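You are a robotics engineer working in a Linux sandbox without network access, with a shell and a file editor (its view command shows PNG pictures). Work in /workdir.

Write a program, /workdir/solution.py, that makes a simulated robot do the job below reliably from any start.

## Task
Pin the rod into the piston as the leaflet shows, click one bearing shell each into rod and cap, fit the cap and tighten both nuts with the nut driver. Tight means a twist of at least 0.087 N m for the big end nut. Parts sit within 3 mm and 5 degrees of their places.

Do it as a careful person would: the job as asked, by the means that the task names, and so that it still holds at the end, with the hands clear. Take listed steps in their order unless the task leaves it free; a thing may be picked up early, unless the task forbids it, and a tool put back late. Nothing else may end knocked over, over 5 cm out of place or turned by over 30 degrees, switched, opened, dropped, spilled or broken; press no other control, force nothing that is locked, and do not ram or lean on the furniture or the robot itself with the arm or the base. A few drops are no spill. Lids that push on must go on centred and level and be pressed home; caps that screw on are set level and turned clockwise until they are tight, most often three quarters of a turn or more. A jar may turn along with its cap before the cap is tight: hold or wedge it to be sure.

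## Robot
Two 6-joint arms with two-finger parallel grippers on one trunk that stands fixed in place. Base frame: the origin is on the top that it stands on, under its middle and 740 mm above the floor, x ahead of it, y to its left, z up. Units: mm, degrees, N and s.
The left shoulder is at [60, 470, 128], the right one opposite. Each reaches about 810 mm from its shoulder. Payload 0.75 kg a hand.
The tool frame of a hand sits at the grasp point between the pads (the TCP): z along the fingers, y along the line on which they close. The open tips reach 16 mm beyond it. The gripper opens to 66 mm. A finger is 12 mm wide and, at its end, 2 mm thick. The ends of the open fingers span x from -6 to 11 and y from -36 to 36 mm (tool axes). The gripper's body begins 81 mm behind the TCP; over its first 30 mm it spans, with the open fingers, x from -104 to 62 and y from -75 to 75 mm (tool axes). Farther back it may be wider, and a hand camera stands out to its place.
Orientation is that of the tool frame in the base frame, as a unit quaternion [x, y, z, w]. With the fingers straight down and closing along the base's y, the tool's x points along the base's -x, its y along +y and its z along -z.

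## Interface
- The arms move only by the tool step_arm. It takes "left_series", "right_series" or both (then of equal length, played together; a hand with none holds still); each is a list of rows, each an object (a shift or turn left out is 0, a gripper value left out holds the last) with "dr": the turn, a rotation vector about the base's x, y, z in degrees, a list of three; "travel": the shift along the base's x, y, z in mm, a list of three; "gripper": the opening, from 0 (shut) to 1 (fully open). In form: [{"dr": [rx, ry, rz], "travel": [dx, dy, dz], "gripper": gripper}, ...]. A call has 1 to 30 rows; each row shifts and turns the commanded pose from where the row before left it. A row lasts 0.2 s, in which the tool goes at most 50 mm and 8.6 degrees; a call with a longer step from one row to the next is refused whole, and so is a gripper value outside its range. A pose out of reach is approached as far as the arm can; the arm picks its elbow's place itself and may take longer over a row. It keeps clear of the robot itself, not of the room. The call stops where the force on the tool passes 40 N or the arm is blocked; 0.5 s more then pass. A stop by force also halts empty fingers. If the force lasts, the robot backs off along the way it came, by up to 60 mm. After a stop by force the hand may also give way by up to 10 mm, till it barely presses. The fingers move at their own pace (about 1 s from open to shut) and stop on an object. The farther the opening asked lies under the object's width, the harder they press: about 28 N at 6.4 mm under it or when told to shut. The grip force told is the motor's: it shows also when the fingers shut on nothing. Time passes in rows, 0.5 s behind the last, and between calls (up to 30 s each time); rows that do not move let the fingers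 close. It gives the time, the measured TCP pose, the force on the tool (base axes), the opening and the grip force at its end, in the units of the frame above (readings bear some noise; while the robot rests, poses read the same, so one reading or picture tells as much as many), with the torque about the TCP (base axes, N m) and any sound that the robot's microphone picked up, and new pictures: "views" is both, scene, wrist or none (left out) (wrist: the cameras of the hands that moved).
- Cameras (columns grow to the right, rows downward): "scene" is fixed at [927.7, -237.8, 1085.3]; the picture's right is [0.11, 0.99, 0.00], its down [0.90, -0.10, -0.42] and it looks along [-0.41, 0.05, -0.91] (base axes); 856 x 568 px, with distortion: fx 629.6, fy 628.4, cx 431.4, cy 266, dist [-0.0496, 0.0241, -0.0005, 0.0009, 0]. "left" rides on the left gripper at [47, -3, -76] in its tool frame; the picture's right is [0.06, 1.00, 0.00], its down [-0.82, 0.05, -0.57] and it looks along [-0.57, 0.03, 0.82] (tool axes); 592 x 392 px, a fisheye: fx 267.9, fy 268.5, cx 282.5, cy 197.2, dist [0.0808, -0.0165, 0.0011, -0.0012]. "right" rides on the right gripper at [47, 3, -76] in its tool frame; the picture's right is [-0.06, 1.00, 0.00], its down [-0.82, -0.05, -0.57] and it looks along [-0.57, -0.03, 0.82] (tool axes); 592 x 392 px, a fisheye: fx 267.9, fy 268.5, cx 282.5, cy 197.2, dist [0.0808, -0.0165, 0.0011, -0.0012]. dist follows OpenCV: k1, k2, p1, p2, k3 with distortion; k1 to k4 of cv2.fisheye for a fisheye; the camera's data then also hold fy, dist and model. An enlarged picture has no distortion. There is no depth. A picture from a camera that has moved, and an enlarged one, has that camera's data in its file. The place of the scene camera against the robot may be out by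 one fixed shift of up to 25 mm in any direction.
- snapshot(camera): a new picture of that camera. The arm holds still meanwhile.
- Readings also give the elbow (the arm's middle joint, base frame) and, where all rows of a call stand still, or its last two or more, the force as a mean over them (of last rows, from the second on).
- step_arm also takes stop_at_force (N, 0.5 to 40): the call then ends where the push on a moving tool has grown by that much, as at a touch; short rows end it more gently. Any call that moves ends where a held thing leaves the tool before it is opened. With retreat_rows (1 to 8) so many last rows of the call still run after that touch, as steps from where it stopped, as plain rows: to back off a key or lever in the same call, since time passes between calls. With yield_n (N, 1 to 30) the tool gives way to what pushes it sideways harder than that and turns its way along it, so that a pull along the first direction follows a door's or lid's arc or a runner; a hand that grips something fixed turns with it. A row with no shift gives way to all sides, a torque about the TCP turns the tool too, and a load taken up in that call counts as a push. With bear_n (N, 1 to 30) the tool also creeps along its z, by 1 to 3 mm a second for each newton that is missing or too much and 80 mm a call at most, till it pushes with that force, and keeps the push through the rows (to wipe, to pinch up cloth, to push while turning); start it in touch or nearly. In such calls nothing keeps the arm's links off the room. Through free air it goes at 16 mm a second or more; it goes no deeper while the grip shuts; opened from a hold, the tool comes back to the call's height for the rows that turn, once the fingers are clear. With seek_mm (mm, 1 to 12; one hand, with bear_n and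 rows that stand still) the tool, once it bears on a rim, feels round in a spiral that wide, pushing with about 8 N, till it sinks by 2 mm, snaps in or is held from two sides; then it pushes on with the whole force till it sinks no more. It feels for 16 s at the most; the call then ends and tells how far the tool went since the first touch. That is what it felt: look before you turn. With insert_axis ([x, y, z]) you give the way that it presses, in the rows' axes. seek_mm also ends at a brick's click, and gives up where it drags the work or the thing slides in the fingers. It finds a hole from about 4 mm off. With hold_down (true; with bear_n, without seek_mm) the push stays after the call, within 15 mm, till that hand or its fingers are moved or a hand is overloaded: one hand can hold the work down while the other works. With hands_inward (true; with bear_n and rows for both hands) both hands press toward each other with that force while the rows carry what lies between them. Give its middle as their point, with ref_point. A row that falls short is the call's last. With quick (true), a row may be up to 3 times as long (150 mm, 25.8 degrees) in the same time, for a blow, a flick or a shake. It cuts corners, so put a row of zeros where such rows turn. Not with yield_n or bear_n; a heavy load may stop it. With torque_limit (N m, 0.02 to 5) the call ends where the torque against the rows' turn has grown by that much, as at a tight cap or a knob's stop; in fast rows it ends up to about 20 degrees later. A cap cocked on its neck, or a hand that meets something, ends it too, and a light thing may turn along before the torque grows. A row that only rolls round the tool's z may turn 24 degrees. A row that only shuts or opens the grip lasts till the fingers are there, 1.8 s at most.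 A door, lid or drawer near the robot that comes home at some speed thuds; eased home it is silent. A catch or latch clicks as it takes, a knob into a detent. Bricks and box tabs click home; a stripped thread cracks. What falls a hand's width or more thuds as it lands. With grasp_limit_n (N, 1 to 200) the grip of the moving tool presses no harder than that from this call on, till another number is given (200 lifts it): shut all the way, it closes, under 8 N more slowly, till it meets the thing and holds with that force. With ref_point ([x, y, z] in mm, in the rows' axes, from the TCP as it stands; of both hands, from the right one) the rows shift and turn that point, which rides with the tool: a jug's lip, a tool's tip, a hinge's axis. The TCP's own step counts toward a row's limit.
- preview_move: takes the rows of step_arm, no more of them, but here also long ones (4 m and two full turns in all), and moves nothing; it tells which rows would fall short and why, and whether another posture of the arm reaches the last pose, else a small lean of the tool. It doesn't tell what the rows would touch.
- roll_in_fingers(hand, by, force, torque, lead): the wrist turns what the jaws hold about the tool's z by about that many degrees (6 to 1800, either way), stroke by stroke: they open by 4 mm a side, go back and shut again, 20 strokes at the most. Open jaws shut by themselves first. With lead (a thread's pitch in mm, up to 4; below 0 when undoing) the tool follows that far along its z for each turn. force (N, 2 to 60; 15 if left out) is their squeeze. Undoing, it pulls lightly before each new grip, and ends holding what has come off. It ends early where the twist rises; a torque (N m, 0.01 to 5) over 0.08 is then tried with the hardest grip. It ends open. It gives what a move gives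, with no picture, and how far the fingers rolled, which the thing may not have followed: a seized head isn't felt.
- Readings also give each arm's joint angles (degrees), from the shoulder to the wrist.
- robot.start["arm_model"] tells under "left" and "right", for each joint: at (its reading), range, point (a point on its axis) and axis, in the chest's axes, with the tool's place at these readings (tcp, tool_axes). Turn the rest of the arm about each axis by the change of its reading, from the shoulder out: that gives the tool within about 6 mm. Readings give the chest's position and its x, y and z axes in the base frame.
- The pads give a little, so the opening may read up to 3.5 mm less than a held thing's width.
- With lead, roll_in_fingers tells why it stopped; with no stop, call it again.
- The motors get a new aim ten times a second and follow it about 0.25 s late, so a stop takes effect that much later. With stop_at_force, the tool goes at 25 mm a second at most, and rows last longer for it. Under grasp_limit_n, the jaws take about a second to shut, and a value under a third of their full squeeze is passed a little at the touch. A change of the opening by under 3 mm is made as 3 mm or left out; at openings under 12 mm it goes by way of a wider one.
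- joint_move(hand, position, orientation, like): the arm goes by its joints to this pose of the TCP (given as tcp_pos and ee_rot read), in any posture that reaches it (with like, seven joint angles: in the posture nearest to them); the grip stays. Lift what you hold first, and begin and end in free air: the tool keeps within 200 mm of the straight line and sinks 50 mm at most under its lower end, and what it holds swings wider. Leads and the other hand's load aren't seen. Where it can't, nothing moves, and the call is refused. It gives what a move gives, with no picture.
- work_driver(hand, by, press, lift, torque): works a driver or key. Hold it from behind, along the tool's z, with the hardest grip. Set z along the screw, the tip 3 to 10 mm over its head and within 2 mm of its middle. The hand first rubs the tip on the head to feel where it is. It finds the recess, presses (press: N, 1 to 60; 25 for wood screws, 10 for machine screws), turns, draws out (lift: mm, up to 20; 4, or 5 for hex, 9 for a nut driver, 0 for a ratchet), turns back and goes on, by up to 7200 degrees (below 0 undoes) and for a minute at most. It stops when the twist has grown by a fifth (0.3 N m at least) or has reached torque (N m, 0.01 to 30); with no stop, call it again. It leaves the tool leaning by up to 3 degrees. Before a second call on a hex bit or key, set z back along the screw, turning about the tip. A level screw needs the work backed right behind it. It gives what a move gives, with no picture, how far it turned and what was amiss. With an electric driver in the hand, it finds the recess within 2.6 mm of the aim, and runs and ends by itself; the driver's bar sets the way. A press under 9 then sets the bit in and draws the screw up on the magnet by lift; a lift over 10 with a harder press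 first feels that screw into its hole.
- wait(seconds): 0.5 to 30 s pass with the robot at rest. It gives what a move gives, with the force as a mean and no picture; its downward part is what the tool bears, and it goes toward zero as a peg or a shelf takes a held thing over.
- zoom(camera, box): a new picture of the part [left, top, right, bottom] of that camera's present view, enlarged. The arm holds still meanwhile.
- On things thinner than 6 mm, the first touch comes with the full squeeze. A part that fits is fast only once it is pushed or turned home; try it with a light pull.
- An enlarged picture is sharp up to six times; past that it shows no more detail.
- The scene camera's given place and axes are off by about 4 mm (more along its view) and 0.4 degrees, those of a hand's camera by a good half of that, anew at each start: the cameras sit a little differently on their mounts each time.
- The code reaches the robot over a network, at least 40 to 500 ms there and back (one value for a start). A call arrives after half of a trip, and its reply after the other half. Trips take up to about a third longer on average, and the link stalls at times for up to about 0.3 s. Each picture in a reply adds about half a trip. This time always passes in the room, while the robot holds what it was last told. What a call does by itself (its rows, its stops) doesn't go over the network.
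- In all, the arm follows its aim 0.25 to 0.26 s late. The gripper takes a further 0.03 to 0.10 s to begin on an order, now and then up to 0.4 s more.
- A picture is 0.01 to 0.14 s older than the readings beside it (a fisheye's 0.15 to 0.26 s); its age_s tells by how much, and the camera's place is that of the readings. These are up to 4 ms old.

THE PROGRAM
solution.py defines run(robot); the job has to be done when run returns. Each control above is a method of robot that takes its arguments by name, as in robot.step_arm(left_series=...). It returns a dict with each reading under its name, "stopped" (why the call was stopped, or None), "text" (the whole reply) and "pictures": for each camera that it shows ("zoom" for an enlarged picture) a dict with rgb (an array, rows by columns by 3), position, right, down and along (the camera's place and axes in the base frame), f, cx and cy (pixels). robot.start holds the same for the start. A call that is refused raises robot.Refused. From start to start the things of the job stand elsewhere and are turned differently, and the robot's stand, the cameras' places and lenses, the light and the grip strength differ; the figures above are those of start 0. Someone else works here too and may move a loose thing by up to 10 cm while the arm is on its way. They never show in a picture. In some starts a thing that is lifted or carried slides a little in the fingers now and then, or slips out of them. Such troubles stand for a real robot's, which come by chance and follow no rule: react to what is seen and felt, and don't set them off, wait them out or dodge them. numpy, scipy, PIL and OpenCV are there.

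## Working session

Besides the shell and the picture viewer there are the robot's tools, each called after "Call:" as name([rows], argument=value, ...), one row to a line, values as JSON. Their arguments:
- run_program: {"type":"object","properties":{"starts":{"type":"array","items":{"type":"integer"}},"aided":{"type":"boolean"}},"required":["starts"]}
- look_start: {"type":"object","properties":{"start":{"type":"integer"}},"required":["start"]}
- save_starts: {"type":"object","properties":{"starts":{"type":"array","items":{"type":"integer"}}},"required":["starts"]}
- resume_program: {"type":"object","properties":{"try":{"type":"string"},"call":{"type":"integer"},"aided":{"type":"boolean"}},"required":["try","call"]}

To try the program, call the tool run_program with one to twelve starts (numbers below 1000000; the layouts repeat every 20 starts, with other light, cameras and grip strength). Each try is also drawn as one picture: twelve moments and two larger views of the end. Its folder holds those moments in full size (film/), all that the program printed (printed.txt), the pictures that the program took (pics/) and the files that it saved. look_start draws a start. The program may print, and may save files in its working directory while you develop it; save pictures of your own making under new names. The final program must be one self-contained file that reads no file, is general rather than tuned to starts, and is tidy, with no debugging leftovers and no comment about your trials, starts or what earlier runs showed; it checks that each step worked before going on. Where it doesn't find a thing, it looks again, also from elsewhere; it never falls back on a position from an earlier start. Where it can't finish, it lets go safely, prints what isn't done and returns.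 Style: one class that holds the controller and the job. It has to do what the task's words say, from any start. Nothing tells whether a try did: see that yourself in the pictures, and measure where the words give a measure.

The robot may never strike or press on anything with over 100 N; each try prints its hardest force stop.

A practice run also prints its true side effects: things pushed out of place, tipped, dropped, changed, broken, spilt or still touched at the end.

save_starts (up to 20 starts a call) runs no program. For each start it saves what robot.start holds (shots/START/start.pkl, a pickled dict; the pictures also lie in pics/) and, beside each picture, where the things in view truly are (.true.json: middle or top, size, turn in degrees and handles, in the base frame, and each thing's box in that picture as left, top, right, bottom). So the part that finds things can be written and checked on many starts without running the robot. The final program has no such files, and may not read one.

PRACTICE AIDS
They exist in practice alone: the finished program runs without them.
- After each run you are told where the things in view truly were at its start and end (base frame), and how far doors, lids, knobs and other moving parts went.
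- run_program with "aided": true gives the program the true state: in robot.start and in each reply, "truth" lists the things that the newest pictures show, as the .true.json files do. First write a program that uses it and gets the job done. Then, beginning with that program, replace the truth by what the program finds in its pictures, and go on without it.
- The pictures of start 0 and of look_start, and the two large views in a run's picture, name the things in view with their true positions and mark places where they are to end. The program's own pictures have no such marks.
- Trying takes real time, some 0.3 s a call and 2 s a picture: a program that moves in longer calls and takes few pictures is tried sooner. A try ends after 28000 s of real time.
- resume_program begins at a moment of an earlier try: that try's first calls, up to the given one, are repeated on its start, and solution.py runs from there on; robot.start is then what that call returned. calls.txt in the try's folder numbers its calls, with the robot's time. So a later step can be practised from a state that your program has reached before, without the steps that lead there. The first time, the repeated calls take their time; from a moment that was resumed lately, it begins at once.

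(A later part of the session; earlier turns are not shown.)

```bash
cd /workdir; cat src/c_fit.py src/d_arm.py
```

```text
# ---------------------------------------------------------------- fitting things to pictures
# Things form a tree: each has a pose in the frame of its parent (None is the world) and a shape. A view
# is a picture with the name of what carries its camera and the camera's pose on that.

def lineage(things, name):
    return [] if name is None else [name] + lineage(things, things[name].parent)


def world_pose(things, name):
    return functools.reduce(np.matmul, [things[n].pose for n in lineage(things, name)[::-1]], np.eye(4))


def spread(shift, turn):
    """A covariance from the doubts in mm and in degrees, each one number or three."""
    return np.diag(np.r_[np.broadcast_to(shift, 3), np.broadcast_to(turn, 3)].astype(float) ** 2)


def carried(T):
    """The matrix that turns a small twist in a frame into the same move, told in the frame T of it."""
    R = T[:3, :3].T
    out = np.kron(np.eye(2), R)
    out[:3, 3:] = R @ np.cross(np.eye(3), T[:3, 3]).T * np.pi / 180
    return out


def edge_rows(views, things, free, used, spacing):
    """For each view, the model edges that it should show and how they move with the free things."""
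    names = [name for name in things if things[name].shape is not None]
    places = {name: world_pose(things, name) for name in things}
    out = []
    for view in views:
        camera = places[view.carrier] @ view.mount
        bodies = [(things[n].shape if n in used else blind(things[n].shape), places[n]) for n in names]
        rows = []
        for name, index in zip(names, visible_edges(view.picture, camera, bodies, spacing)):
            if not len(index):
                continue
            shape, L = things[name].shape, inv(camera) @ places[name]
            pixels, normals = edge_pixels(view.picture, L, shape, index)
            local, points = apply(L, shape.points[index]), apply(places[name], shape.points[index])
            slope = np.stack([((project(view.picture, local + 0.01 * e) - pixels) * normals).sum(1) * 100
                              for e in camera[:3, :3]], 1)
            J = [np.zeros((len(index), 0))]
            for mover in free:
                sign = (mover in lineage(things, name)) - (mover in lineage(things, view.carrier))
                R, arm = places[mover][:3, :3], points - places[mover][:3, 3]
                J += [sign * slope @ R, sign * np.cross(arm, slope) @ R * np.pi / 180]
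            rows.append((pixels, normals, np.concatenate(J, 1), np.full(len(index), name, object)))
        if rows:
            out.append((view.picture, *map(np.concatenate, zip(*rows))))
    return out


def edge_evidence(rows, reach):
    """The edges found near the model's: offsets, how good each is, the Jacobian and the owners."""
    found = [edge_candidates(picture, pixels, normals, reach, 3 + reach // 8) for picture, pixels, normals, _, _ in rows]
    offsets, strength = map(np.concatenate, zip(*found))
    quality = np.minimum(strength / 3.5, 1) ** 2 * (strength / np.maximum(strength.max(1, keepdims=True), 1e-6)) ** 0.3
    return offsets, quality, np.concatenate([r[3] for r in rows]), np.concatenate([r[4] for r in rows])


def settle_on_edges(offsets, quality, J, starts, widths, pull, stiffness):
    """Robust fits from several starts at once, against a prior at pull: moves, scores and precisions."""
    x, every = starts, np.arange(len(J))
    outer = (J[:, :, None] * J[:, None, :]).reshape(len(J), -1)
    offsets, quality = offsets.astype(np.float32), quality.astype(np.float32)
    for share in (0.5, 0.3, 0.2, 0.12, 0.07, 0.03, 0, 0):
        scale = np.maximum(share * widths, 1.1).astype(np.float32)
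        miss = (offsets - (x @ J.T).astype(np.float32)[:, :, None]) / scale[:, None]
        weight = quality / (1 + miss * miss) ** 2
        chosen = weight.argmax(2)
        weight = weight.max(2)
        trust = weight / (3 * scale ** 2)
        precision = (trust @ outer).reshape(len(x), J.shape[1], -1) + stiffness
        x = np.linalg.solve(precision, ((trust * offsets[every, chosen]) @ J + stiffness @ pull)[..., None])[..., 0]
    return x, weight.sum(1) / 2 - ((x - pull) @ stiffness * (x - pull)).sum(1) / 2, precision


def fit(views, things, free, prior, used, seed=0, tries=40):
    """Fits the free things to the pictures' edges; prior is the covariance of their twists, each in its own frame.

    Only the edges of the used things count, and a seed above 0 begins at a random place. Returns the poses, their
    twists and covariance, a score and, for each used thing, the share and the number of edge points that met an edge.
    """
    stiffness, doubt, dice = np.linalg.inv(prior), prior, np.random.default_rng(seed)
    expected = {name: things[name].pose for name in free}
    things = {name: Record(**vars(thing)) for name, thing in things.items()}
    result = Record(covariance=prior, score=0.0, match={})
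    if seed:
        doubt = prior / 2
        for name, twist in zip(free, dice.multivariate_normal(np.zeros(len(prior)), prior).reshape(-1, 2, 3)):
            things[name].pose = things[name].pose @ pose(*twist)
    for _ in range(5):
        rows = edge_rows(views, things, free, used, 4.0)
        if not rows:
            break
        J = np.concatenate([r[3] for r in rows])
        widths = np.sqrt((J @ doubt * J).sum(1))
        reach = int(np.clip(2.5 * np.percentile(widths, 80), 4, 48))
        offsets, quality, J, owners = edge_evidence(rows, reach)
        pull = np.concatenate([twist_of(inv(things[name].pose) @ expected[name]) for name in free])
        starts = dice.multivariate_normal(np.zeros(len(pull)), doubt, tries if reach > 5 else 1, check_valid="ignore")
        starts[0] = 0
        moves, scores, precisions = settle_on_edges(offsets, quality, J, starts, widths, pull, stiffness)
        best = scores.argmax()
        for k, name in enumerate(free):
            things[name].pose = things[name].pose @ pose(*moves[best, 6 * k:6 * k + 6].reshape(2, 3))
        met = ((np.abs(offsets - (J @ moves[best])[:, None]) < 1.3) & (quality > 0.25)).any(1)
        result = Record(covariance=np.linalg.inv(precisions[best]), score=float(scores[best]),
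                        match={name: (float(met[owners == name].mean()), int(met[owners == name].sum()))
                               for name in set(owners)})
        if reach <= 6 and np.percentile(np.abs(J @ moves[best]), 90) < 1.5:
            break
        doubt = 0.05 * doubt + 0.05 * np.outer(moves[best], moves[best]) + result.covariance
    result.poses = {name: things[name].pose for name in free}
    result.twists = np.concatenate([twist_of(inv(expected[name]) @ things[name].pose) for name in free])
    return result


def edge_maps(picture, tolerance):
    """For eight directions, how clearly an edge with that normal passes near each pixel."""
    tones = edge_image(picture)
    gx, gy = (cv2.Sobel(tones, cv2.CV_32F, *order) / 8 for order in ((1, 0), (0, 1)))
    xx, xy, yy = (cv2.GaussianBlur(p.mean(2), (0, 0), 1) for p in (gx * gx, gx * gy, gy * gy))
    maps = []
    for angle in np.arange(8) * np.pi / 8:
        c, s = np.float32([np.cos(angle), np.sin(angle)])
        power = np.maximum(c * c * xx + 2 * c * s * xy + s * s * yy, 0)
        edge = np.minimum(np.sqrt(power) / 6, 1) * (power / (xx + yy + 0.5)) ** 5
        edge = cv2.GaussianBlur(cv2.dilate(edge, np.ones((2 * tolerance + 1,) * 2)), (0, 0), 0.6 * tolerance + 0.3)
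        edge = edge - 0.7 * cv2.blur(edge, (12 * tolerance + 13,) * 2)
        edge[[0, -1]], edge[:, [0, -1]] = 0, 0
        maps.append(edge)
    return np.array(maps)


def search_plane(picture, camera, shape, base, xs, ys, yaws, tolerance, count, points=200):
    """The best few places for a shape that stands at pose(x, y, yaw) @ base, in a picture without distortion."""
    maps = edge_maps(picture, tolerance)
    height, width = maps.shape[1:]
    K = np.array([[picture["f"], 0, picture["cx"]], [0, picture.get("fy", picture["f"]), picture["cy"]], [0, 0, 1]])
    grid = np.stack(np.meshgrid(xs, ys, [0]), -1).reshape(-1, 3).astype(float)
    middle = grid.mean(0)
    offsets = ((grid - middle) @ camera[:3, :3] @ K.T).astype(np.float32)
    everywhere = dict(picture, rgb=np.zeros((9999, 9999, 0)), cx=5000, cy=5000)
    scores = []
    for yaw in yaws:
        T = pose(middle, (0, 0, yaw)) @ base
        index = visible_edges(everywhere, camera, [(shape, T)], 2.0 * tolerance)[0]
        index = index[::len(index) // points + 1]
        normals = edge_pixels(picture, inv(camera) @ T, shape, index)[1]
        bins = np.round(np.arctan2(normals[:, 1], normals[:, 0]) * 8 / np.pi).astype(int) % 8
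        u, v, w = (apply(inv(camera) @ T, shape.points[index]) @ K.T).astype(np.float32).T[:, :, None] + offsets.T[:, None]
        w = np.maximum(w, 1)
        column, row = (u / w + 0.5).clip(0, width - 1).astype(int), (v / w + 0.5).clip(0, height - 1).astype(int)
        scores.append(maps[bins[:, None], row, column].sum(0) / max(len(index), 1))
    scores = np.array(scores).reshape(len(yaws), len(ys), len(xs))
    peaks = np.argwhere(scores == maximum_filter(scores, 5))
    peaks = peaks[np.argsort(-scores[tuple(peaks.T)])[:count]]
    return [(pose((xs[i], ys[j], 0), (0, 0, yaws[k])) @ base, float(scores[k, j, i])) for k, j, i in peaks]


def straightened(picture):
    """The scene picture without its lens distortion."""
    K = np.array([[picture["f"], 0, picture["cx"]], [0, picture.get("fy", picture["f"]), picture["cy"]], [0, 0, 1]])
    flat = {key: value for key, value in picture.items() if key not in ("dist", "model", "tones")}
    return dict(flat, rgb=cv2.undistort(np.ascontiguousarray(picture["rgb"]), K, np.array(picture.get("dist", np.zeros(5)))))


# ---------------------------------------------------------------- the arms
# A posture is six joint angles in degrees, told as for the right arm. Functions of postures take any number of them.

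SIDES = ("left", "right")
OTHER = {"left": "right", "right": "left"}
SHOULDERS = {"left": np.array([60.0, 470, 128]), "right": np.array([60.0, -470, 128])}
ELBOW, FOREARM, HAND_LENGTH = np.array([60.0, 0, 300]), 300.0, 199.7
JOINT_RANGE = np.array([(-150, 150), (-95, 64), (33, 165), (-168, 168), (12, 112), (-168, 168)], float)
JOINT_SIGNS = {"left": np.array([-1, 1, 1, -1, 1, -1]), "right": np.ones(6)}
LEVERS = np.array([9, 9, 7, 3, 4, 2.0])
COMPLIANCE = np.array([0.55, 0.2, 0.18, 0.73, 0.39, 2.6])
ARM_BOXES = [np.array([(-20, 20, -20, 20, 60, 280), (-25, 90, -35, 35, 270, 335)], float),
             np.array([(-25, 25, -25, 25, 0, 170), (-32, 32, -32, 32, 170, 320)], float)]
ROOM_BOXES = np.array([(-70, 70, -70, 70, 0, 900), (-300, 480, -1100, -640, 0, 320)], float)
FOOT_BOXES = np.array([(-100, 100, -100, 100, -128, -90), (-55, 55, -55, 55, -90, 45)], float)


def spin(axis, angles):
    """Poses that are turned about axis 0, 1 or 2, one for each angle."""
    c, s = np.cos(np.radians(angles)), np.sin(np.radians(angles))
    i, j = (axis + 1) % 3, (axis + 2) % 3
    out = np.zeros(np.shape(c) + (4, 4)) + np.eye(4)
    out[..., i, i], out[..., i, j], out[..., j, i], out[..., j, j] = c, -s, s, c
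    return out


def links(side, posture):
    """The poses of upper arm, forearm and tool in the base frame."""
    q = np.asarray(posture, float).T
    upper = pose(SHOULDERS[side]) @ spin(2, q[0]) @ spin(1, q[1])
    fore = upper @ pose(ELBOW) @ spin(1, q[2])
    return upper, fore, fore @ pose(FOREARM * Z) @ spin(2, q[3]) @ spin(1, q[4]) @ spin(2, q[5]) @ pose(HAND_LENGTH * Z)


def tool_pose(side, posture):
    return links(side, posture)[2]


def jacobian(side, posture):
    """The tool's twist, in its own axes, for a degree of each joint."""
    back = inv(tool_pose(side, posture))
    return np.array([twist_of(back @ T) * 100 for T in tool_pose(side, posture + 0.01 * np.eye(6))]).T


def posture_for(side, T):
    """The posture that gives the tool this pose in the base frame, with a straight elbow where it is too far."""
    x, y, z = (T[..., :3, 3] - HAND_LENGTH * T[..., :3, 2] - SHOULDERS[side]).T
    upper, offset = norm(ELBOW), np.degrees(np.arctan2(ELBOW[0], ELBOW[2]))
    bend = np.arccos(np.clip((x * x + y * y + z * z - upper ** 2 - FOREARM ** 2) / (2 * upper * FOREARM), -1, 1))
    lean = np.arctan2(np.hypot(x, y), z) - np.arctan2(FOREARM * np.sin(bend), upper + FOREARM * np.cos(bend))
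    heading, lean, bend = np.degrees([np.arctan2(y, x), lean, bend])
    W = spin(1, -lean - bend) @ spin(2, -heading) @ T
    wrist = np.degrees([np.arctan2(W[..., 1, 2], W[..., 0, 2]), np.arccos(W[..., 2, 2].clip(-1, 1)),
                        np.arctan2(W[..., 2, 1], -W[..., 2, 0])])
    return np.array([heading, lean - offset, bend + offset, *wrist]).T


def joint_room(posture):
    """How many degrees the nearest joint is from the end of its range."""
    return np.minimum(posture - JOINT_RANGE[:, 0], JOINT_RANGE[:, 1] - posture).min(-1)


def sag(posture):
    """How far the joints hang beyond their command under the arm's weight."""
    upper, fore, tool = (T[..., :3, :3] for T in links("right", posture))
    hand, across = tool @ [-0.1, 0, 1], upper[..., 1]
    axes = Z, across, across, fore[..., 2], unit(np.cross(fore[..., 2], tool[..., 2])), tool[..., 2]
    loads = (hand, upper @ [0.21, 0, 0.83] + 0.56 * fore[..., 2] + 0.13 * hand, 0.44 * fore[..., 2] + 0.09 * hand,
             0.43 * hand, 0.23 * hand, 1.7 * hand)
    return np.stack([np.cross(load, axis)[..., 2] for axis, load in zip(axes, loads)], -1)


def slack(posture, moves):
    """How far the command has to lead each joint to get it through its friction, on moves of this size."""
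    full = [0.15, 0.28, 0.48, 0.19, 0.23, 0.18] + np.abs(sag(posture)) * [0, 0.5, 0, 0.2, 0, 0]
    return full - [-0.02, 0.12, 0.16, 0.16, 0.15, 0.1] * np.exp(-np.abs(moves) / [0.15, 0.2, 0.3, 0.3, 0.3, 0.3])


def give(side, posture, force, point=PAD):
    """How far the joints give under a force, told in the tool's axes, on a point of the tool."""
    return COMPLIANCE * (jacobian(side, posture).T @ np.r_[force * 0.0573, np.cross(point, force) / 1000])


def read_pose(reply, side):
    return pose(reply[side + "_tcp_pos"], Rotation.from_quat(reply[side + "_ee_rot"]).as_rotvec(degrees=True))


def read_posture(reply, side):
    """The joint readings, made finer by the reading of the tool's pose."""
    q = np.delete(np.array(reply[side + "_joint angles"], float), 2) * JOINT_SIGNS[side]
    weights = 1 / np.array([0.1, 0.1, 0.1, 0.04, 0.04, 0.04])
    miss = twist_of(inv(tool_pose(side, q)) @ read_pose(reply, side))
    return q + np.linalg.lstsq(np.r_[jacobian(side, q) * weights[:, None], np.eye(6) / 0.04],
                               np.r_[miss * weights, np.zeros(6)], rcond=None)[0]


# ---------------------------------------------------------------- keeping clear

def box_points(boxes, step):
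    """Points all over the faces of boxes."""
    out = []
    for box in boxes:
        grid = np.stack(np.meshgrid(*[np.linspace(a, b, int((b - a) / step) + 2) for a, b in box.reshape(3, 2)]), -1)
        grid = grid.reshape(-1, 3)
        out.append(grid[np.isclose(np.repeat(grid, 2, 1), box).any(1)])
    return np.concatenate(out)


def bundled(points, pads, size=16):
    """A body of points, each with a padding, sorted into small bundles that can be passed over when far."""
    groups = [np.arange(len(points))]
    while max(map(len, groups)) > size:
        group = groups.pop(int(np.argmax([len(g) for g in groups])))
        groups += np.array_split(group[np.argsort(points[group, np.ptp(points[group], axis=0).argmax()])], 2)
    index = np.array([np.resize(g, size) for g in groups])
    points, pads = points[index].astype(np.float32), np.broadcast_to(pads, len(points))[index].astype(np.float32)
    centres = points.mean(1)
    return Record(points=points, pads=pads, centres=centres,
                  radii=(np.linalg.norm(points - centres[:, None], axis=2) + pads).max(1))


@functools.cache
def hand_body(gap):
    """The hand, padded the more the farther from the fingertips."""
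    heights = np.r_[16.1, 13:-10:-3, -12:-77:-6]
    sections = np.array(FINGER_SECTIONS)[::-1]
    sections = np.array([heights] + [np.interp(heights, sections[:, 0], sections[:, k]) for k in range(1, 5)]).T
    points = [box_points([np.array([x0, x1, gap / 2 + y0, gap / 2 + y1, z, z])], 4 if z > -12 else 9)
              for z, x0, x1, y0, y1 in sections]
    points = np.unique(np.concatenate(points), axis=0)
    points = np.r_[points, points * [1, -1, 1], box_points(PALM_BOXES, 16)]
    return bundled(points, 0.045 * (PAD[2] - points[:, 2]))


ARM_BODIES = [bundled(box_points(boxes, 22), 8.0) for boxes in ARM_BOXES]


def obstacles(placed):
    """(pose, boxes) pairs as the ways into each box's own frame and its half sizes."""
    boxes = [(T, box.reshape(3, 2)) for T, some in placed for box in np.asarray(some, float).reshape(-1, 6)]
    return Record(back=np.array([inv(T @ pose(box.mean(1))) for T, box in boxes], np.float32)[:, :3],
                  half=np.array([np.ptp(box, axis=1) / 2 for _, box in boxes], np.float32))


def box_distance(points, half):
    beyond = np.abs(points) - half
    outside = np.maximum(beyond, 0)
    inside = np.minimum(np.maximum(np.maximum(beyond[..., 0], beyond[..., 1]), beyond[..., 2]), 0)
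    return np.sqrt(np.einsum("...i,...i", outside, outside)) + inside


def clearance(poses, body, boxes, far):
    """How near a body comes to the boxes at each of its poses, up to the distance far."""
    local = boxes.back @ poses.reshape(-1, 1, 4, 4).astype(np.float32)
    out = np.full(len(local), float(far))
    middle = body.centres.mean(0)
    size = (np.linalg.norm(body.centres - middle, axis=1) + body.radii).max()
    n, b = np.nonzero(box_distance(local[..., :3] @ middle + local[..., 3], boxes.half) < size + far)
    R, shift, half = local[n, b, :, :3].transpose(0, 2, 1), local[n, b, None, :, 3], boxes.half[b, None]
    k, c = np.nonzero(box_distance(body.centres @ R + shift, half) < body.radii + far)
    np.minimum.at(out, n[k], (box_distance(body.points[c] @ R[k] + shift[k], half[k]) - body.pads[c]).min(1))
    return out


OWN_FOREARM = obstacles([(np.eye(4), (-25, 25, -25, 25, 0, 215))])


def arm_clearance(side, postures, base, boxes, far):
    """How near the links of an arm on this base come to the boxes, or its hand to them."""
    upper, fore, tool = links(side, np.atleast_2d(postures))
    return np.min([clearance(base @ upper, ARM_BODIES[0], boxes, far), clearance(base @ fore, ARM_BODIES[1], boxes, far),
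                   clearance(np.linalg.solve(fore, tool), hand_body(66), OWN_FOREARM, max(far - 20, 0)) + 20], 0)


def between(a, b, step):
    """Postures from a to b, without a, about step mm apart."""
    return np.linspace(a, b, int(norm((b - a) * LEVERS) / step) + 2)[1:]


def plan_path(start, goal, room, margin):
    """Postures between which the arm can go straight and keep the margin (less near ends that have less), or None."""
    ends = np.array([start, goal])
    have = room(ends) - 0.5
    dice = np.random.default_rng(0)

    def free_part(a, b):
        way = between(a, b, 14)
        away = np.linalg.norm((way[:, None] - ends) * LEVERS, axis=2)
        good = room(way) >= np.minimum(margin, (have + 0.15 * np.maximum(away - 25, 0)).min(1))
        return way if good.all() else way[:good.argmin()]

    def free(a, b):
        way = free_part(a, b)
        return len(way) and np.allclose(way[-1], b)

    def grow(tree, aim):
        near = min(tree, key=lambda path: norm((path[-1] - aim) * LEVERS))
        way = free_part(near[-1], aim)
        arrived = len(way) and np.allclose(way[-1], aim)
        if len(way) > 2 or arrived:
            tree.append(near + [way[-1 if arrived else -2]])
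        return arrived

    trees = [[start]], [[goal]]
    path = [start, goal] if free(start, goal) else None
    for count in range(400 * (path is None)):
        tree, other = trees[count % 2], trees[1 - count % 2]
        aim = start + (goal - start) * dice.random() + dice.normal(size=6) * (40 + count) / np.sqrt(LEVERS * 3)
        aim = (aim - [0, 15, 0, 0, 0, 0]).clip(*JOINT_RANGE.T)
        grow(tree, aim)
        if len(tree) > 1 and grow(other, tree[-1][-1]):
            path = trees[0][-1] + trees[1][-1][-2::-1]
            break
    for _ in range(30 * (path is not None and len(path) > 2)):
        i, j = np.sort(dice.choice(len(path) - 1, 2, replace=False))
        a, b = (path[k] + (path[k + 1] - path[k]) * share
                for k, share in zip((i, j), dice.uniform(-0.3, 1.3, 2).clip(0, 1)))
        if free(a, b):
            path = path[:i + 1] + [a, b] + path[j + 1:]
    return path
```

```bash
cd /workdir; cat src/e_job.py
```

```text
# ---------------------------------------------------------------- the job

PARTS = ("piston", "rod", "pin", "cap", "shell 1", "shell 2", "driver", "nut 1", "nut 2")
HOME_DOUBTS = {"piston": spread((0.3, 0.3, 0.1), (0.1, 0.1, 1)), "rod": spread((0.7, 0.7, 0.2), (0.4, 0.4, 1.5)),
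               "pin": spread((1.5, 0.2, 0.2), (0.01, 0.2, 0.2)), "cap": spread((0.8, 0.8, 0.2), (1, 0.3, 1.5)),
               "shell 1": spread((0.8, 0.2, 0.2), (2, 1, 1)), "shell 2": spread((0.8, 0.2, 0.2), (2, 1, 1)),
               "driver": spread((0.5, 0.5, 0.1), (0.7, 0.7, 5))}
ARM_DOUBTS = {"base": spread((15, 15, 3), (0.4, 0.4, 1)), "joints": spread((1, 0.6, 0.6), (3.5, 2.2, 3.5)),
              "rest": spread(0.4, (0.17, 0.17, 0.3)), "camera": spread(2.2, 0.2)}
PARKING = {"left": np.array([-25.0, -20, 90, 0, 100, 0]), "right": np.array([25.0, -20, 90, 0, 100, 0])}
LEAST_MOVES = np.array([0.12, 0.15, 0.25, 0.45, 0.3, 0.45])
MOVE_NOISE = spread(0.45, 0.13)
FRICTION_DOUBT = np.diag([0.01, 0.04, 0.04, 0.04, 0.04, 0.04, 0.03, 0.05, 0.06, 0.04, 0.04, 0.04]) ** 2
FINGERTIPS = np.array([PAD + [0, 8, 0], PAD - [0, 8, 0], PAD - 15 * Z])


class Unfinished(Exception):
    """A step could not be done."""


def hand_poses(point, tilt, heading, roll=0, depth=5):
    """Poses of the tool whose pads have the point so deep between them, for each tilt from straight down."""
    out = spin(2, heading) @ spin(1, 180 - np.asarray(tilt, float)) @ spin(2, roll) @ pose(depth * Z - PAD)
    out[..., :3, 3] += point
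    return out


def grips(width, gap, points, tilts, headings, depth=3, rolls=(0, 180), turns=(np.eye(4),)):
    """Ways to hold a thing, in its own frame: how wide it is there, how far to open and the poses of the tool."""
    poses = np.array([hand_poses(*choice, depth) for choice in itertools.product(points, tilts, headings, rolls)])
    return Record(width=width, gap=gap, depth=depth, poses=(np.array(turns)[:, None] @ poses).reshape(-1, 4, 4))


def clash(first, first_poses, second, second_poses):
    """How much each pair of grips on one thing gets in each other's way."""
    boxes = obstacles([(np.eye(4), hand_boxes(first.gap))])
    relative = np.linalg.inv(first_poses)[:, None] @ second_poses
    return short_of(clearance(relative, hand_body(second.gap), boxes, 6), 6, 1.5).reshape(len(first_poses), -1)


def backed(T, distance):
    """The pose of a tool that has backed away along its fingers."""
    return T @ pose(-distance * Z)


def short_of(have, want, scale):
    return (np.maximum(want - have, 0) / scale) ** 2


class PistonJob:
    """Drives the two arms and builds the piston and rod."""

    def __init__(self, robot):
        self.robot = robot
        self.lenses = robot.start["pictures"]
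        self.models = {"board": board_model(), "leaflet": leaflet_model(), "piston": piston_model(), "rod": rod_model(),
                       "pin": pin_model(), "cap": cap_model(), "shell 1": shell_model(), "shell 2": shell_model(),
                       "driver": driver_model(), "nut 1": nut_model(), "nut 2": nut_model()}
        self.things = {name: Record(pose=pose(place), parent=None, shape=self.models[name].shape)
                       for name, place in {"board": (0, 0, 0), **HOMES}.items()}
        doubts = {**dict.fromkeys((*PARTS, "scene camera"), spread(1, 1)), **HOME_DOUBTS,
                  **{f"{side} {key}": doubt for side in SIDES for key, doubt in ARM_DOUBTS.items()}}
        self.slots = {name: slice(6 * k, 6 * k + 6) for k, name in enumerate(doubts)}
        self.doubt = block_diag(*doubts.values())
        self.arms = {}
        for side in SIDES:
            posture = read_posture(robot.start, side)
            self.arms[side] = Record(posture=posture, command=tool_pose(side, posture - sag(posture)), base=np.eye(4),
                                     offsets=np.zeros(6), rest=np.zeros(6), bias=np.zeros(6), play=np.zeros(6),
                                     friction_doubt=FRICTION_DOUBT)
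            self.things[side] = Record(pose=np.eye(4), parent=None, shape=None)
            self.things[side + " camera"] = Record(pose=CAMERA_MOUNTS[side], parent=side, shape=None)
        self.take_in(robot.start)

    # ------------------------------------------------------------ what is known, and how well

    def take_in(self, reply):
        for side, arm in self.arms.items():
            self.note_posture(side, read_posture(reply, side))
            arm.gap, arm.force = reply[side + "_finger_gap"], np.array(reply[side + "_ft_force"])
            self.things[side].shape = hand_shape(round(arm.gap))
        self.looked = False
        return reply

    def note_posture(self, side, posture):
        """What the arm's model leaves unexplained is forgotten as the arm moves on."""
        arm, slot = self.arms[side], self.slots[side + " rest"]
        kept = np.exp(-norm((posture - arm.posture) * LEVERS) / 200)
        self.doubt[slot] *= kept
        self.doubt[:, slot] *= kept
        self.doubt[slot, slot] += (1 - kept ** 2) * ARM_DOUBTS["rest"]
        arm.posture, arm.rest = posture, arm.rest * kept
        kept = kept ** 0.25
        arm.bias, arm.play = arm.bias * kept, arm.play * kept
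        arm.friction_doubt = kept ** 2 * arm.friction_doubt + (1 - kept ** 2) * FRICTION_DOUBT
        self.things[side].pose = self.true_pose(side, posture)

    def true_pose(self, side, posture):
        arm = self.arms[side]
        return arm.base @ tool_pose(side, posture + arm.offsets) @ pose(*arm.rest.reshape(2, 3))

    def posture(self, side, T):
        """The readings at which the tool truly has this pose."""
        arm = self.arms[side]
        return posture_for(side, inv(arm.base) @ T @ inv(pose(*arm.rest.reshape(2, 3)))) - arm.offsets

    def where(self, name):
        return world_pose(self.things, name)

    def holder(self, name):
        """The hand that carries a thing, or None."""
        return next((side for side in SIDES if side in lineage(self.things, name)), None)

    def twist_rows(self, name):
        """How the twist of a thing or a tool depends on all that is in doubt."""
        rows = np.zeros((6, len(self.doubt)))
        if name in SIDES:
            posture = self.arms[name].posture + self.arms[name].offsets
            rows[:, self.slots[name + " base"]] = carried(tool_pose(name, posture))
            rows[:, self.slots[name + " joints"]] = jacobian(name, posture)
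            name += " rest"
        rows[:, self.slots[name]] = np.eye(6)
        return rows

    def learn(self, free, result):
        """Takes in what a fit found out about the free things."""
        rows = np.concatenate([self.twist_rows(name) for name in free])
        prior = rows @ self.doubt @ rows.T
        gain = np.linalg.solve(prior, rows @ self.doubt).T
        self.doubt = self.doubt - gain @ (prior - result.covariance) @ gain.T
        self.doubt = (self.doubt + self.doubt.T) / 2
        step = {name: (gain @ result.twists)[slot] for name, slot in self.slots.items()}
        for name in set(step) & set(self.things):
            self.things[name].pose = self.things[name].pose @ pose(*step[name].reshape(2, 3))
        for side, arm in self.arms.items():
            arm.base = arm.base @ pose(*step[side + " base"].reshape(2, 3))
            arm.offsets, arm.rest = arm.offsets + step[side + " joints"], arm.rest + step[side + " rest"]
            self.things[side].pose = self.true_pose(side, arm.posture)

    def put(self, name, T, doubt, parent=None):
        """Notes that a thing has this pose on its parent, or in the world."""
        self.things[name] = Record(pose=T, parent=parent, shape=self.models[name].shape if name in self.models else None)
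        slot = self.slots[name]
        self.doubt[slot], self.doubt[:, slot] = 0, 0
        self.doubt[slot, slot] = doubt

    def unsettle(self, name, doubt):
        """Notes that a thing may have shifted."""
        self.doubt[self.slots[name], self.slots[name]] += doubt

    # ------------------------------------------------------------ looking

    def survey(self):
        """Finds the board and the leaflet with the scene camera."""
        picture = straightened(self.robot.snapshot(camera="scene")["pictures"]["scene"])
        camera, views = camera_pose(picture), [Record(picture=picture, carrier="scene camera", mount=np.eye(4))]
        things = {name: thing for name, thing in self.things.items() if name in self.models}
        found = []
        for board, _ in search_plane(picture, camera, things["board"].shape, np.eye(4), np.arange(280, 700, 10),
                                     np.arange(-240, 241, 10), np.arange(-75, 76, 3), 3, 4):
            things["scene camera"] = Record(pose=inv(board) @ camera, parent=None, shape=None)
            C = carried(things["scene camera"].pose)
            found.append(fit(views, things, ["scene camera"], C @ spread(12, (0.4, 0.4, 2)) @ C.T + spread(1, 0.3), set(things)))
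        best = max(found, key=lambda result: result.score)
        self.put("scene camera", best.poses["scene camera"], 4 * best.covariance)
        things["scene camera"] = self.things["scene camera"]
        board = camera @ inv(things["scene camera"].pose)
        for side, arm in self.arms.items():
            arm.base = inv(pose(board[:3, 3] * [1, 1, 0], turn_of(board) * Z))
            self.things[side].pose = self.true_pose(side, arm.posture)
        found, C, shape = [], carried(LEAFLET_LEAN), self.models["leaflet"].shape
        for T, _ in search_plane(picture, things["scene camera"].pose, shape, LEAFLET_LEAN, np.arange(-460, -200, 8),
                                 np.arange(-260, 261, 8), np.arange(-30, 31, 2), 2, 6):
            things["leaflet"] = Record(pose=T, parent=None, shape=shape)
            found.append(fit(views, things, ["leaflet"], C @ spread((6, 6, 0.5), (0.1, 0.1, 1.5)) @ C.T, {"leaflet"}))
        self.things["leaflet"] = Record(pose=max(found, key=lambda result: result.score).poses["leaflet"],
                                        parent=None, shape=shape)

    def find_mount(self, side, picture):
        """Learns from the hand's own fingers where its camera sits."""
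        camera = side + " camera"
        things = {side: Record(pose=np.eye(4), parent=None, shape=finger_lines(self.arms[side].gap)),
                  camera: self.things[camera]}
        slot = self.slots[camera]
        result = fit([Record(picture=picture, carrier=camera, mount=np.eye(4))], things, [camera],
                     self.doubt[slot, slot], {side}, tries=100)
        if result.match[side][0] > 0.7:
            self.learn([camera], result)
            self.unsettle(camera, spread(0.12, 0.02))

    def view(self, camera, points=None):
        """A new picture of a camera, enlarged on these points of the world."""
        lens = self.lenses[camera]
        if points is None:
            picture = self.robot.snapshot(camera=camera)["pictures"][camera]
        else:
            size = np.array(lens["rgb"].shape[1::-1])
            pixels = project(lens, apply(inv(self.where(camera + " camera")), points)).clip(0, size)
            half = np.maximum(np.ptp(pixels, axis=0).max() / 2 + 6, size / 12 if camera == "scene" else 55)
            half = np.minimum(half, size / 2 if camera == "scene" else 170)
            middle = ((pixels.min(0) + pixels.max(0)) / 2).clip(half, size - half)
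            box = np.r_[middle - half, middle + half].round().astype(int).tolist()
            picture = self.robot.zoom(camera=camera, box=box)["pictures"]["zoom"]
        return Record(picture=picture, carrier=camera + " camera", mount=np.eye(4))

    def corners(self, name):
        return apply(self.where(name), box_points(self.models[name].boxes, 999))

    def recognise(self, views, names, marks=("board",), least=0.6):
        """Fits the named things, and the cameras to the marks; learns from it if they all show as they should."""
        seen = [*names, *(view.carrier for view in views)]
        free = list(dict.fromkeys(link for name in seen for link in lineage(self.things, name)))
        for name in names:
            self.unsettle(name, spread(0.06, 0.06))
        rows = np.concatenate([self.twist_rows(name) for name in free])
        prior, best = rows @ self.doubt @ rows.T, None
        for seed in range(6):
            result = fit(views, self.things, free, prior, {*names, *marks}, seed)
            best = result if best is None or result.score > best.score else best
            met = np.array([best.match.get(name, (0, 0)) for name in names or marks])
            share = met[:, 0].min() if names else met[:, 1].sum() / max(sum(met[:, 1] / met[:, 0].clip(0.01)), 1)
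            if share > least + 0.15:
                break
        self.last_fit = best
        if share > least:
            self.learn(free, best)
        return share > least

    def look(self, cameras, names, points=None, **options):
        """Takes enlarged pictures of the named things and learns where they are; tells whether they were there."""
        if self.looked:
            self.take_in(self.robot.wait(seconds=0.5))
        self.looked = True
        points = np.concatenate([self.corners(name) for name in names]) if points is None else points
        return self.recognise([self.view(camera, points) for camera in cameras], names, **options)

    # ------------------------------------------------------------ moving

    def play(self, side, commands, gap=None, **options):
        """Sends commanded postures as rows; returns the last reply, early if a call was stopped."""
        arm, rows = self.arms[side], []
        for T in tool_pose(side, np.array(commands)):
            travel, turn = T[:3, 3] - arm.command[:3, 3], turn_of(T @ inv(arm.command))
            count = int(max(norm(travel) / 48, norm(turn) / 8.3)) + 1
            travel, turn = np.round(travel / count, 1), np.round(turn / count, 2)
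            still = norm(travel) < 0.15 and norm(turn) < 0.025
            rows += [{} if still else {"travel": travel.tolist(), "dr": turn.tolist()} for _ in range(count)]
            if not still:
                arm.command = pose(arm.command[:3, 3] + count * travel, turn_of(pose(turn=count * turn) @ arm.command))
        if gap is not None:
            rows[0]["gripper"] = float(np.clip(gap / 66, 0, 1))
        for part in np.array_split(rows, -(-len(rows) // 30)):
            reply = self.take_in(self.robot.step_arm(**{side + "_series": list(part)}, **options))
            if reply["stopped"]:
                arm.command = tool_pose(side, arm.posture)
                break
        return reply

    def commands(self, side, way):
        """The commands that bring the joints to these postures in turn, in spite of their sag and friction."""
        arm = self.arms[side]
        moves = np.diff(np.r_[[arm.posture], way], axis=0)
        return way - sag(way) + arm.bias + np.sign(moves) * (slack(way, moves) + arm.play)

    def adapt(self, side, aim, moves):
        """Learns about sag and friction from how near a move through free air came to its aim."""
        arm, back = self.arms[side], np.linalg.inv(jacobian(side, aim))
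        noise = back @ MOVE_NOISE @ back.T + np.diag(np.where(np.abs(moves) > 0.5 * LEAST_MOVES, 0.02, 0.15) ** 2)
        rows = np.c_[np.eye(6), np.diag(np.sign(moves))]
        gain = np.linalg.solve(rows @ arm.friction_doubt @ rows.T + noise, rows @ arm.friction_doubt).T
        step = gain @ (aim - arm.posture).clip(-1, 1)
        arm.bias, arm.play = arm.bias + step[:6], arm.play + step[6:]
        arm.friction_doubt = arm.friction_doubt - gain @ rows @ arm.friction_doubt + 0.03 * FRICTION_DOUBT

    def follow(self, side, corners, step, **options):
        """Goes through these postures at about step mm a row, easing in and out."""
        corners = np.array([self.arms[side].posture, *corners])
        lengths = np.r_[0, np.cumsum(np.linalg.norm(np.diff(corners, axis=0) * LEVERS, axis=1))]
        share = np.linspace(0, 1, int(lengths[-1] / step * 1.3) + 2)[1:]
        share = share - 0.12 * np.sin(2 * np.pi * share)
        way = np.array([np.interp(share * lengths[-1], lengths, joint) for joint in corners.T]).T
        return self.play(side, self.commands(side, way), **options)

    def command(self, side, posture):
        """Gives the joints a new command close to the last; this is more exact than rows are."""
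        arm, T = self.arms[side], tool_pose(side, posture)
        if joint_room(posture) > 0:
            try:
                like = np.insert(posture * JOINT_SIGNS[side], 2, 0).tolist()
                reply = self.take_in(self.robot.joint_move(hand=side, position=T[:3, 3].tolist(), like=like,
                                                           orientation=Rotation.from_matrix(T[:3, :3]).as_quat().tolist()))
                arm.command = tool_pose(side, arm.posture) if reply["stopped"] else T
                return reply
            except self.robot.Refused:
                pass
        return self.play(side, np.linspace(posture_for(side, arm.command), posture, 3)[1:], yield_n=30)

    def move(self, side, goal, push=None):
        """A short, straight move of the tool to a pose, through free air or with a push (N) on what it meets."""
        aim = self.posture(side, goal)
        moves = aim - self.arms[side].posture
        lead = 0 if push is None else give(side, aim, push @ goal[:3, :3])
        reply = self.command(side, self.commands(side, aim[None])[0] + lead)
        if push is None and not reply["stopped"]:
            self.adapt(side, aim, moves)
        return reply

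    def bear(self, side, push=0 * Z, point=PAD):
        """Lets the arm rest where it is, or push from there with a point of the tool."""
        arm = self.arms[side]
        lead = give(side, arm.posture, push @ self.things[side].pose[:3, :3], point)
        return self.command(side, arm.posture - sag(arm.posture) + arm.bias + lead)

    def miss(self, side, goal, points):
        """How far these points of the tool are, in the world, from where they are at the goal."""
        return apply(self.things[side].pose, points) - apply(goal, points)

    def settle(self, side, goal, way, tolerance=0.5, points=FINGERTIPS, tries=5):
        """Comes to a pose along a way, again and again till the points lie close to their places across that way."""
        arm, way = self.arms[side], unit(way)
        for attempt in range(tries):
            aim = self.posture(side, goal)
            moves = aim - self.posture(side, pose(-3 * way) @ goal)
            moves = np.where(moves < 0, -1, 1) * np.maximum(np.abs(moves), LEAST_MOVES)
            if attempt or (goal - self.things[side].pose)[:3, 3] @ way < 5:
                self.move(side, self.true_pose(side, aim - moves))
            self.move(side, goal)
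            miss = self.miss(side, goal, points)
            miss = np.linalg.norm(miss - 0.6 * np.outer(miss @ way, way), axis=1).max()
            if miss < tolerance * (1 + 0.12 * attempt):
                break
        return miss

    def fingers(self, side, gap, force=200):
        """Opens or shuts the fingers; returns their gap."""
        self.take_in(self.robot.step_arm(**{side + "_series": [{"gripper": float(np.clip(gap / 66, 0, 1))}]},
                                         grasp_limit_n=force))
        return self.arms[side].gap

    # ------------------------------------------------------------ keeping clear

    def surroundings(self, side, without=()):
        """The boxes that this arm has to keep out of."""
        other, base = OTHER[side], self.arms[side].base
        placed = [(self.where(name), self.models[name].boxes) for name in self.things if name in self.models
                  and self.holder(name) != side and not set(without) & set(lineage(self.things, name))]
        placed += [(base, ROOM_BOXES), (base @ pose(SHOULDERS[other]), FOOT_BOXES)]
        if other not in without:
            arm = self.arms[other]
            placed += [(arm.base @ T, boxes) for T, boxes in zip(links(other, arm.posture + arm.offsets), ARM_BOXES)]
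            placed.append((self.things[other].pose, hand_boxes(arm.gap)))
        return obstacles(placed)

    def travel(self, side, goal, gap=None, margin=20, **options):
        """Goes to a pose or a posture through free air."""
        arm, boxes = self.arms[side], self.surroundings(side)
        bodies = [(np.eye(4), hand_body(round(width))) for width in {arm.gap, arm.gap if gap is None else gap}]
        bodies += [(inv(self.things[side].pose) @ self.where(name), bundled(box_points(self.models[name].boxes, 9), 0.0))
                   for name in PARTS if name in self.things and self.holder(name) == side]

        def room(postures):
            tools = self.true_pose(side, postures)
            return np.min([arm_clearance(side, postures + arm.offsets, arm.base, boxes, margin + 1)]
                          + [clearance(tools @ T, body, boxes, margin + 1) for T, body in bodies], 0)

        goal = goal if goal.ndim == 1 else self.posture(side, goal)
        path = room(goal[None])[0] > 0.5 and joint_room(goal) > 0 and (
            plan_path(arm.posture, goal, room, margin) or plan_path(arm.posture, goal, room, margin / 3))
        if not path:
            raise Unfinished(f"there is no free way for the {side} arm")
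        if self.follow(side, path[1:], 45, gap=gap, **options)["stopped"]:
            raise Unfinished(f"the {side} arm met something on its way")

    def park(self, side):
        if norm(self.arms[side].posture - PARKING[side]) > 5:
            self.travel(side, PARKING[side], margin=30)

    def strain(self, side, poses, gap, without=(), want=3, limit=60):
        """How awkward each pose of the tool is: near the end of a joint's range, or near something."""
        arm, boxes = self.arms[side], self.surroundings(side, (OTHER[side], *without))
        postures = self.posture(side, poses)
        room = joint_room(postures)
        cost = short_of(room, 9, 5) + short_of(room, 1, 0.15)
        near = cost < limit
        if near.any():
            cost[near] += short_of(clearance(poses[near], hand_body(gap), boxes, want), want, want / 3.75)
            near = cost < limit
        if near.any():
            cost[near] += short_of(arm_clearance(side, postures[near] + arm.offsets, arm.base, boxes, 18), 18, 6)
        return cost

    def calibrate(self, side):
        """Learns how the arm's readings are off, from a few views of the board."""
        arm, dice = self.arms[side], np.random.default_rng(1)
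        for distance, swing, roll in ((230, 0, 0), (200, 35, 30), (170, -35, -30), (150, 0, 0)):
            spot = np.array([-20, 60 if side == "left" else -60, 70])
            out = spot - apply(arm.base, SHOULDERS[side])
            heading = np.degrees(np.arctan2(out[1], out[0])) + swing + dice.normal(0, 12, 200)
            poses = hand_poses(spot, dice.uniform(15, 60, 200), heading, roll) @ pose((distance / 3, 0, -distance))
            cost = self.strain(side, poses, 66) + short_of(clearance(poses, hand_body(66), self.surroundings(side), 45), 45, 8)
            self.travel(side, poses[cost.argmin()], margin=35)
            self.recognise([self.view(side)], (), ("board", *HOMES))
```

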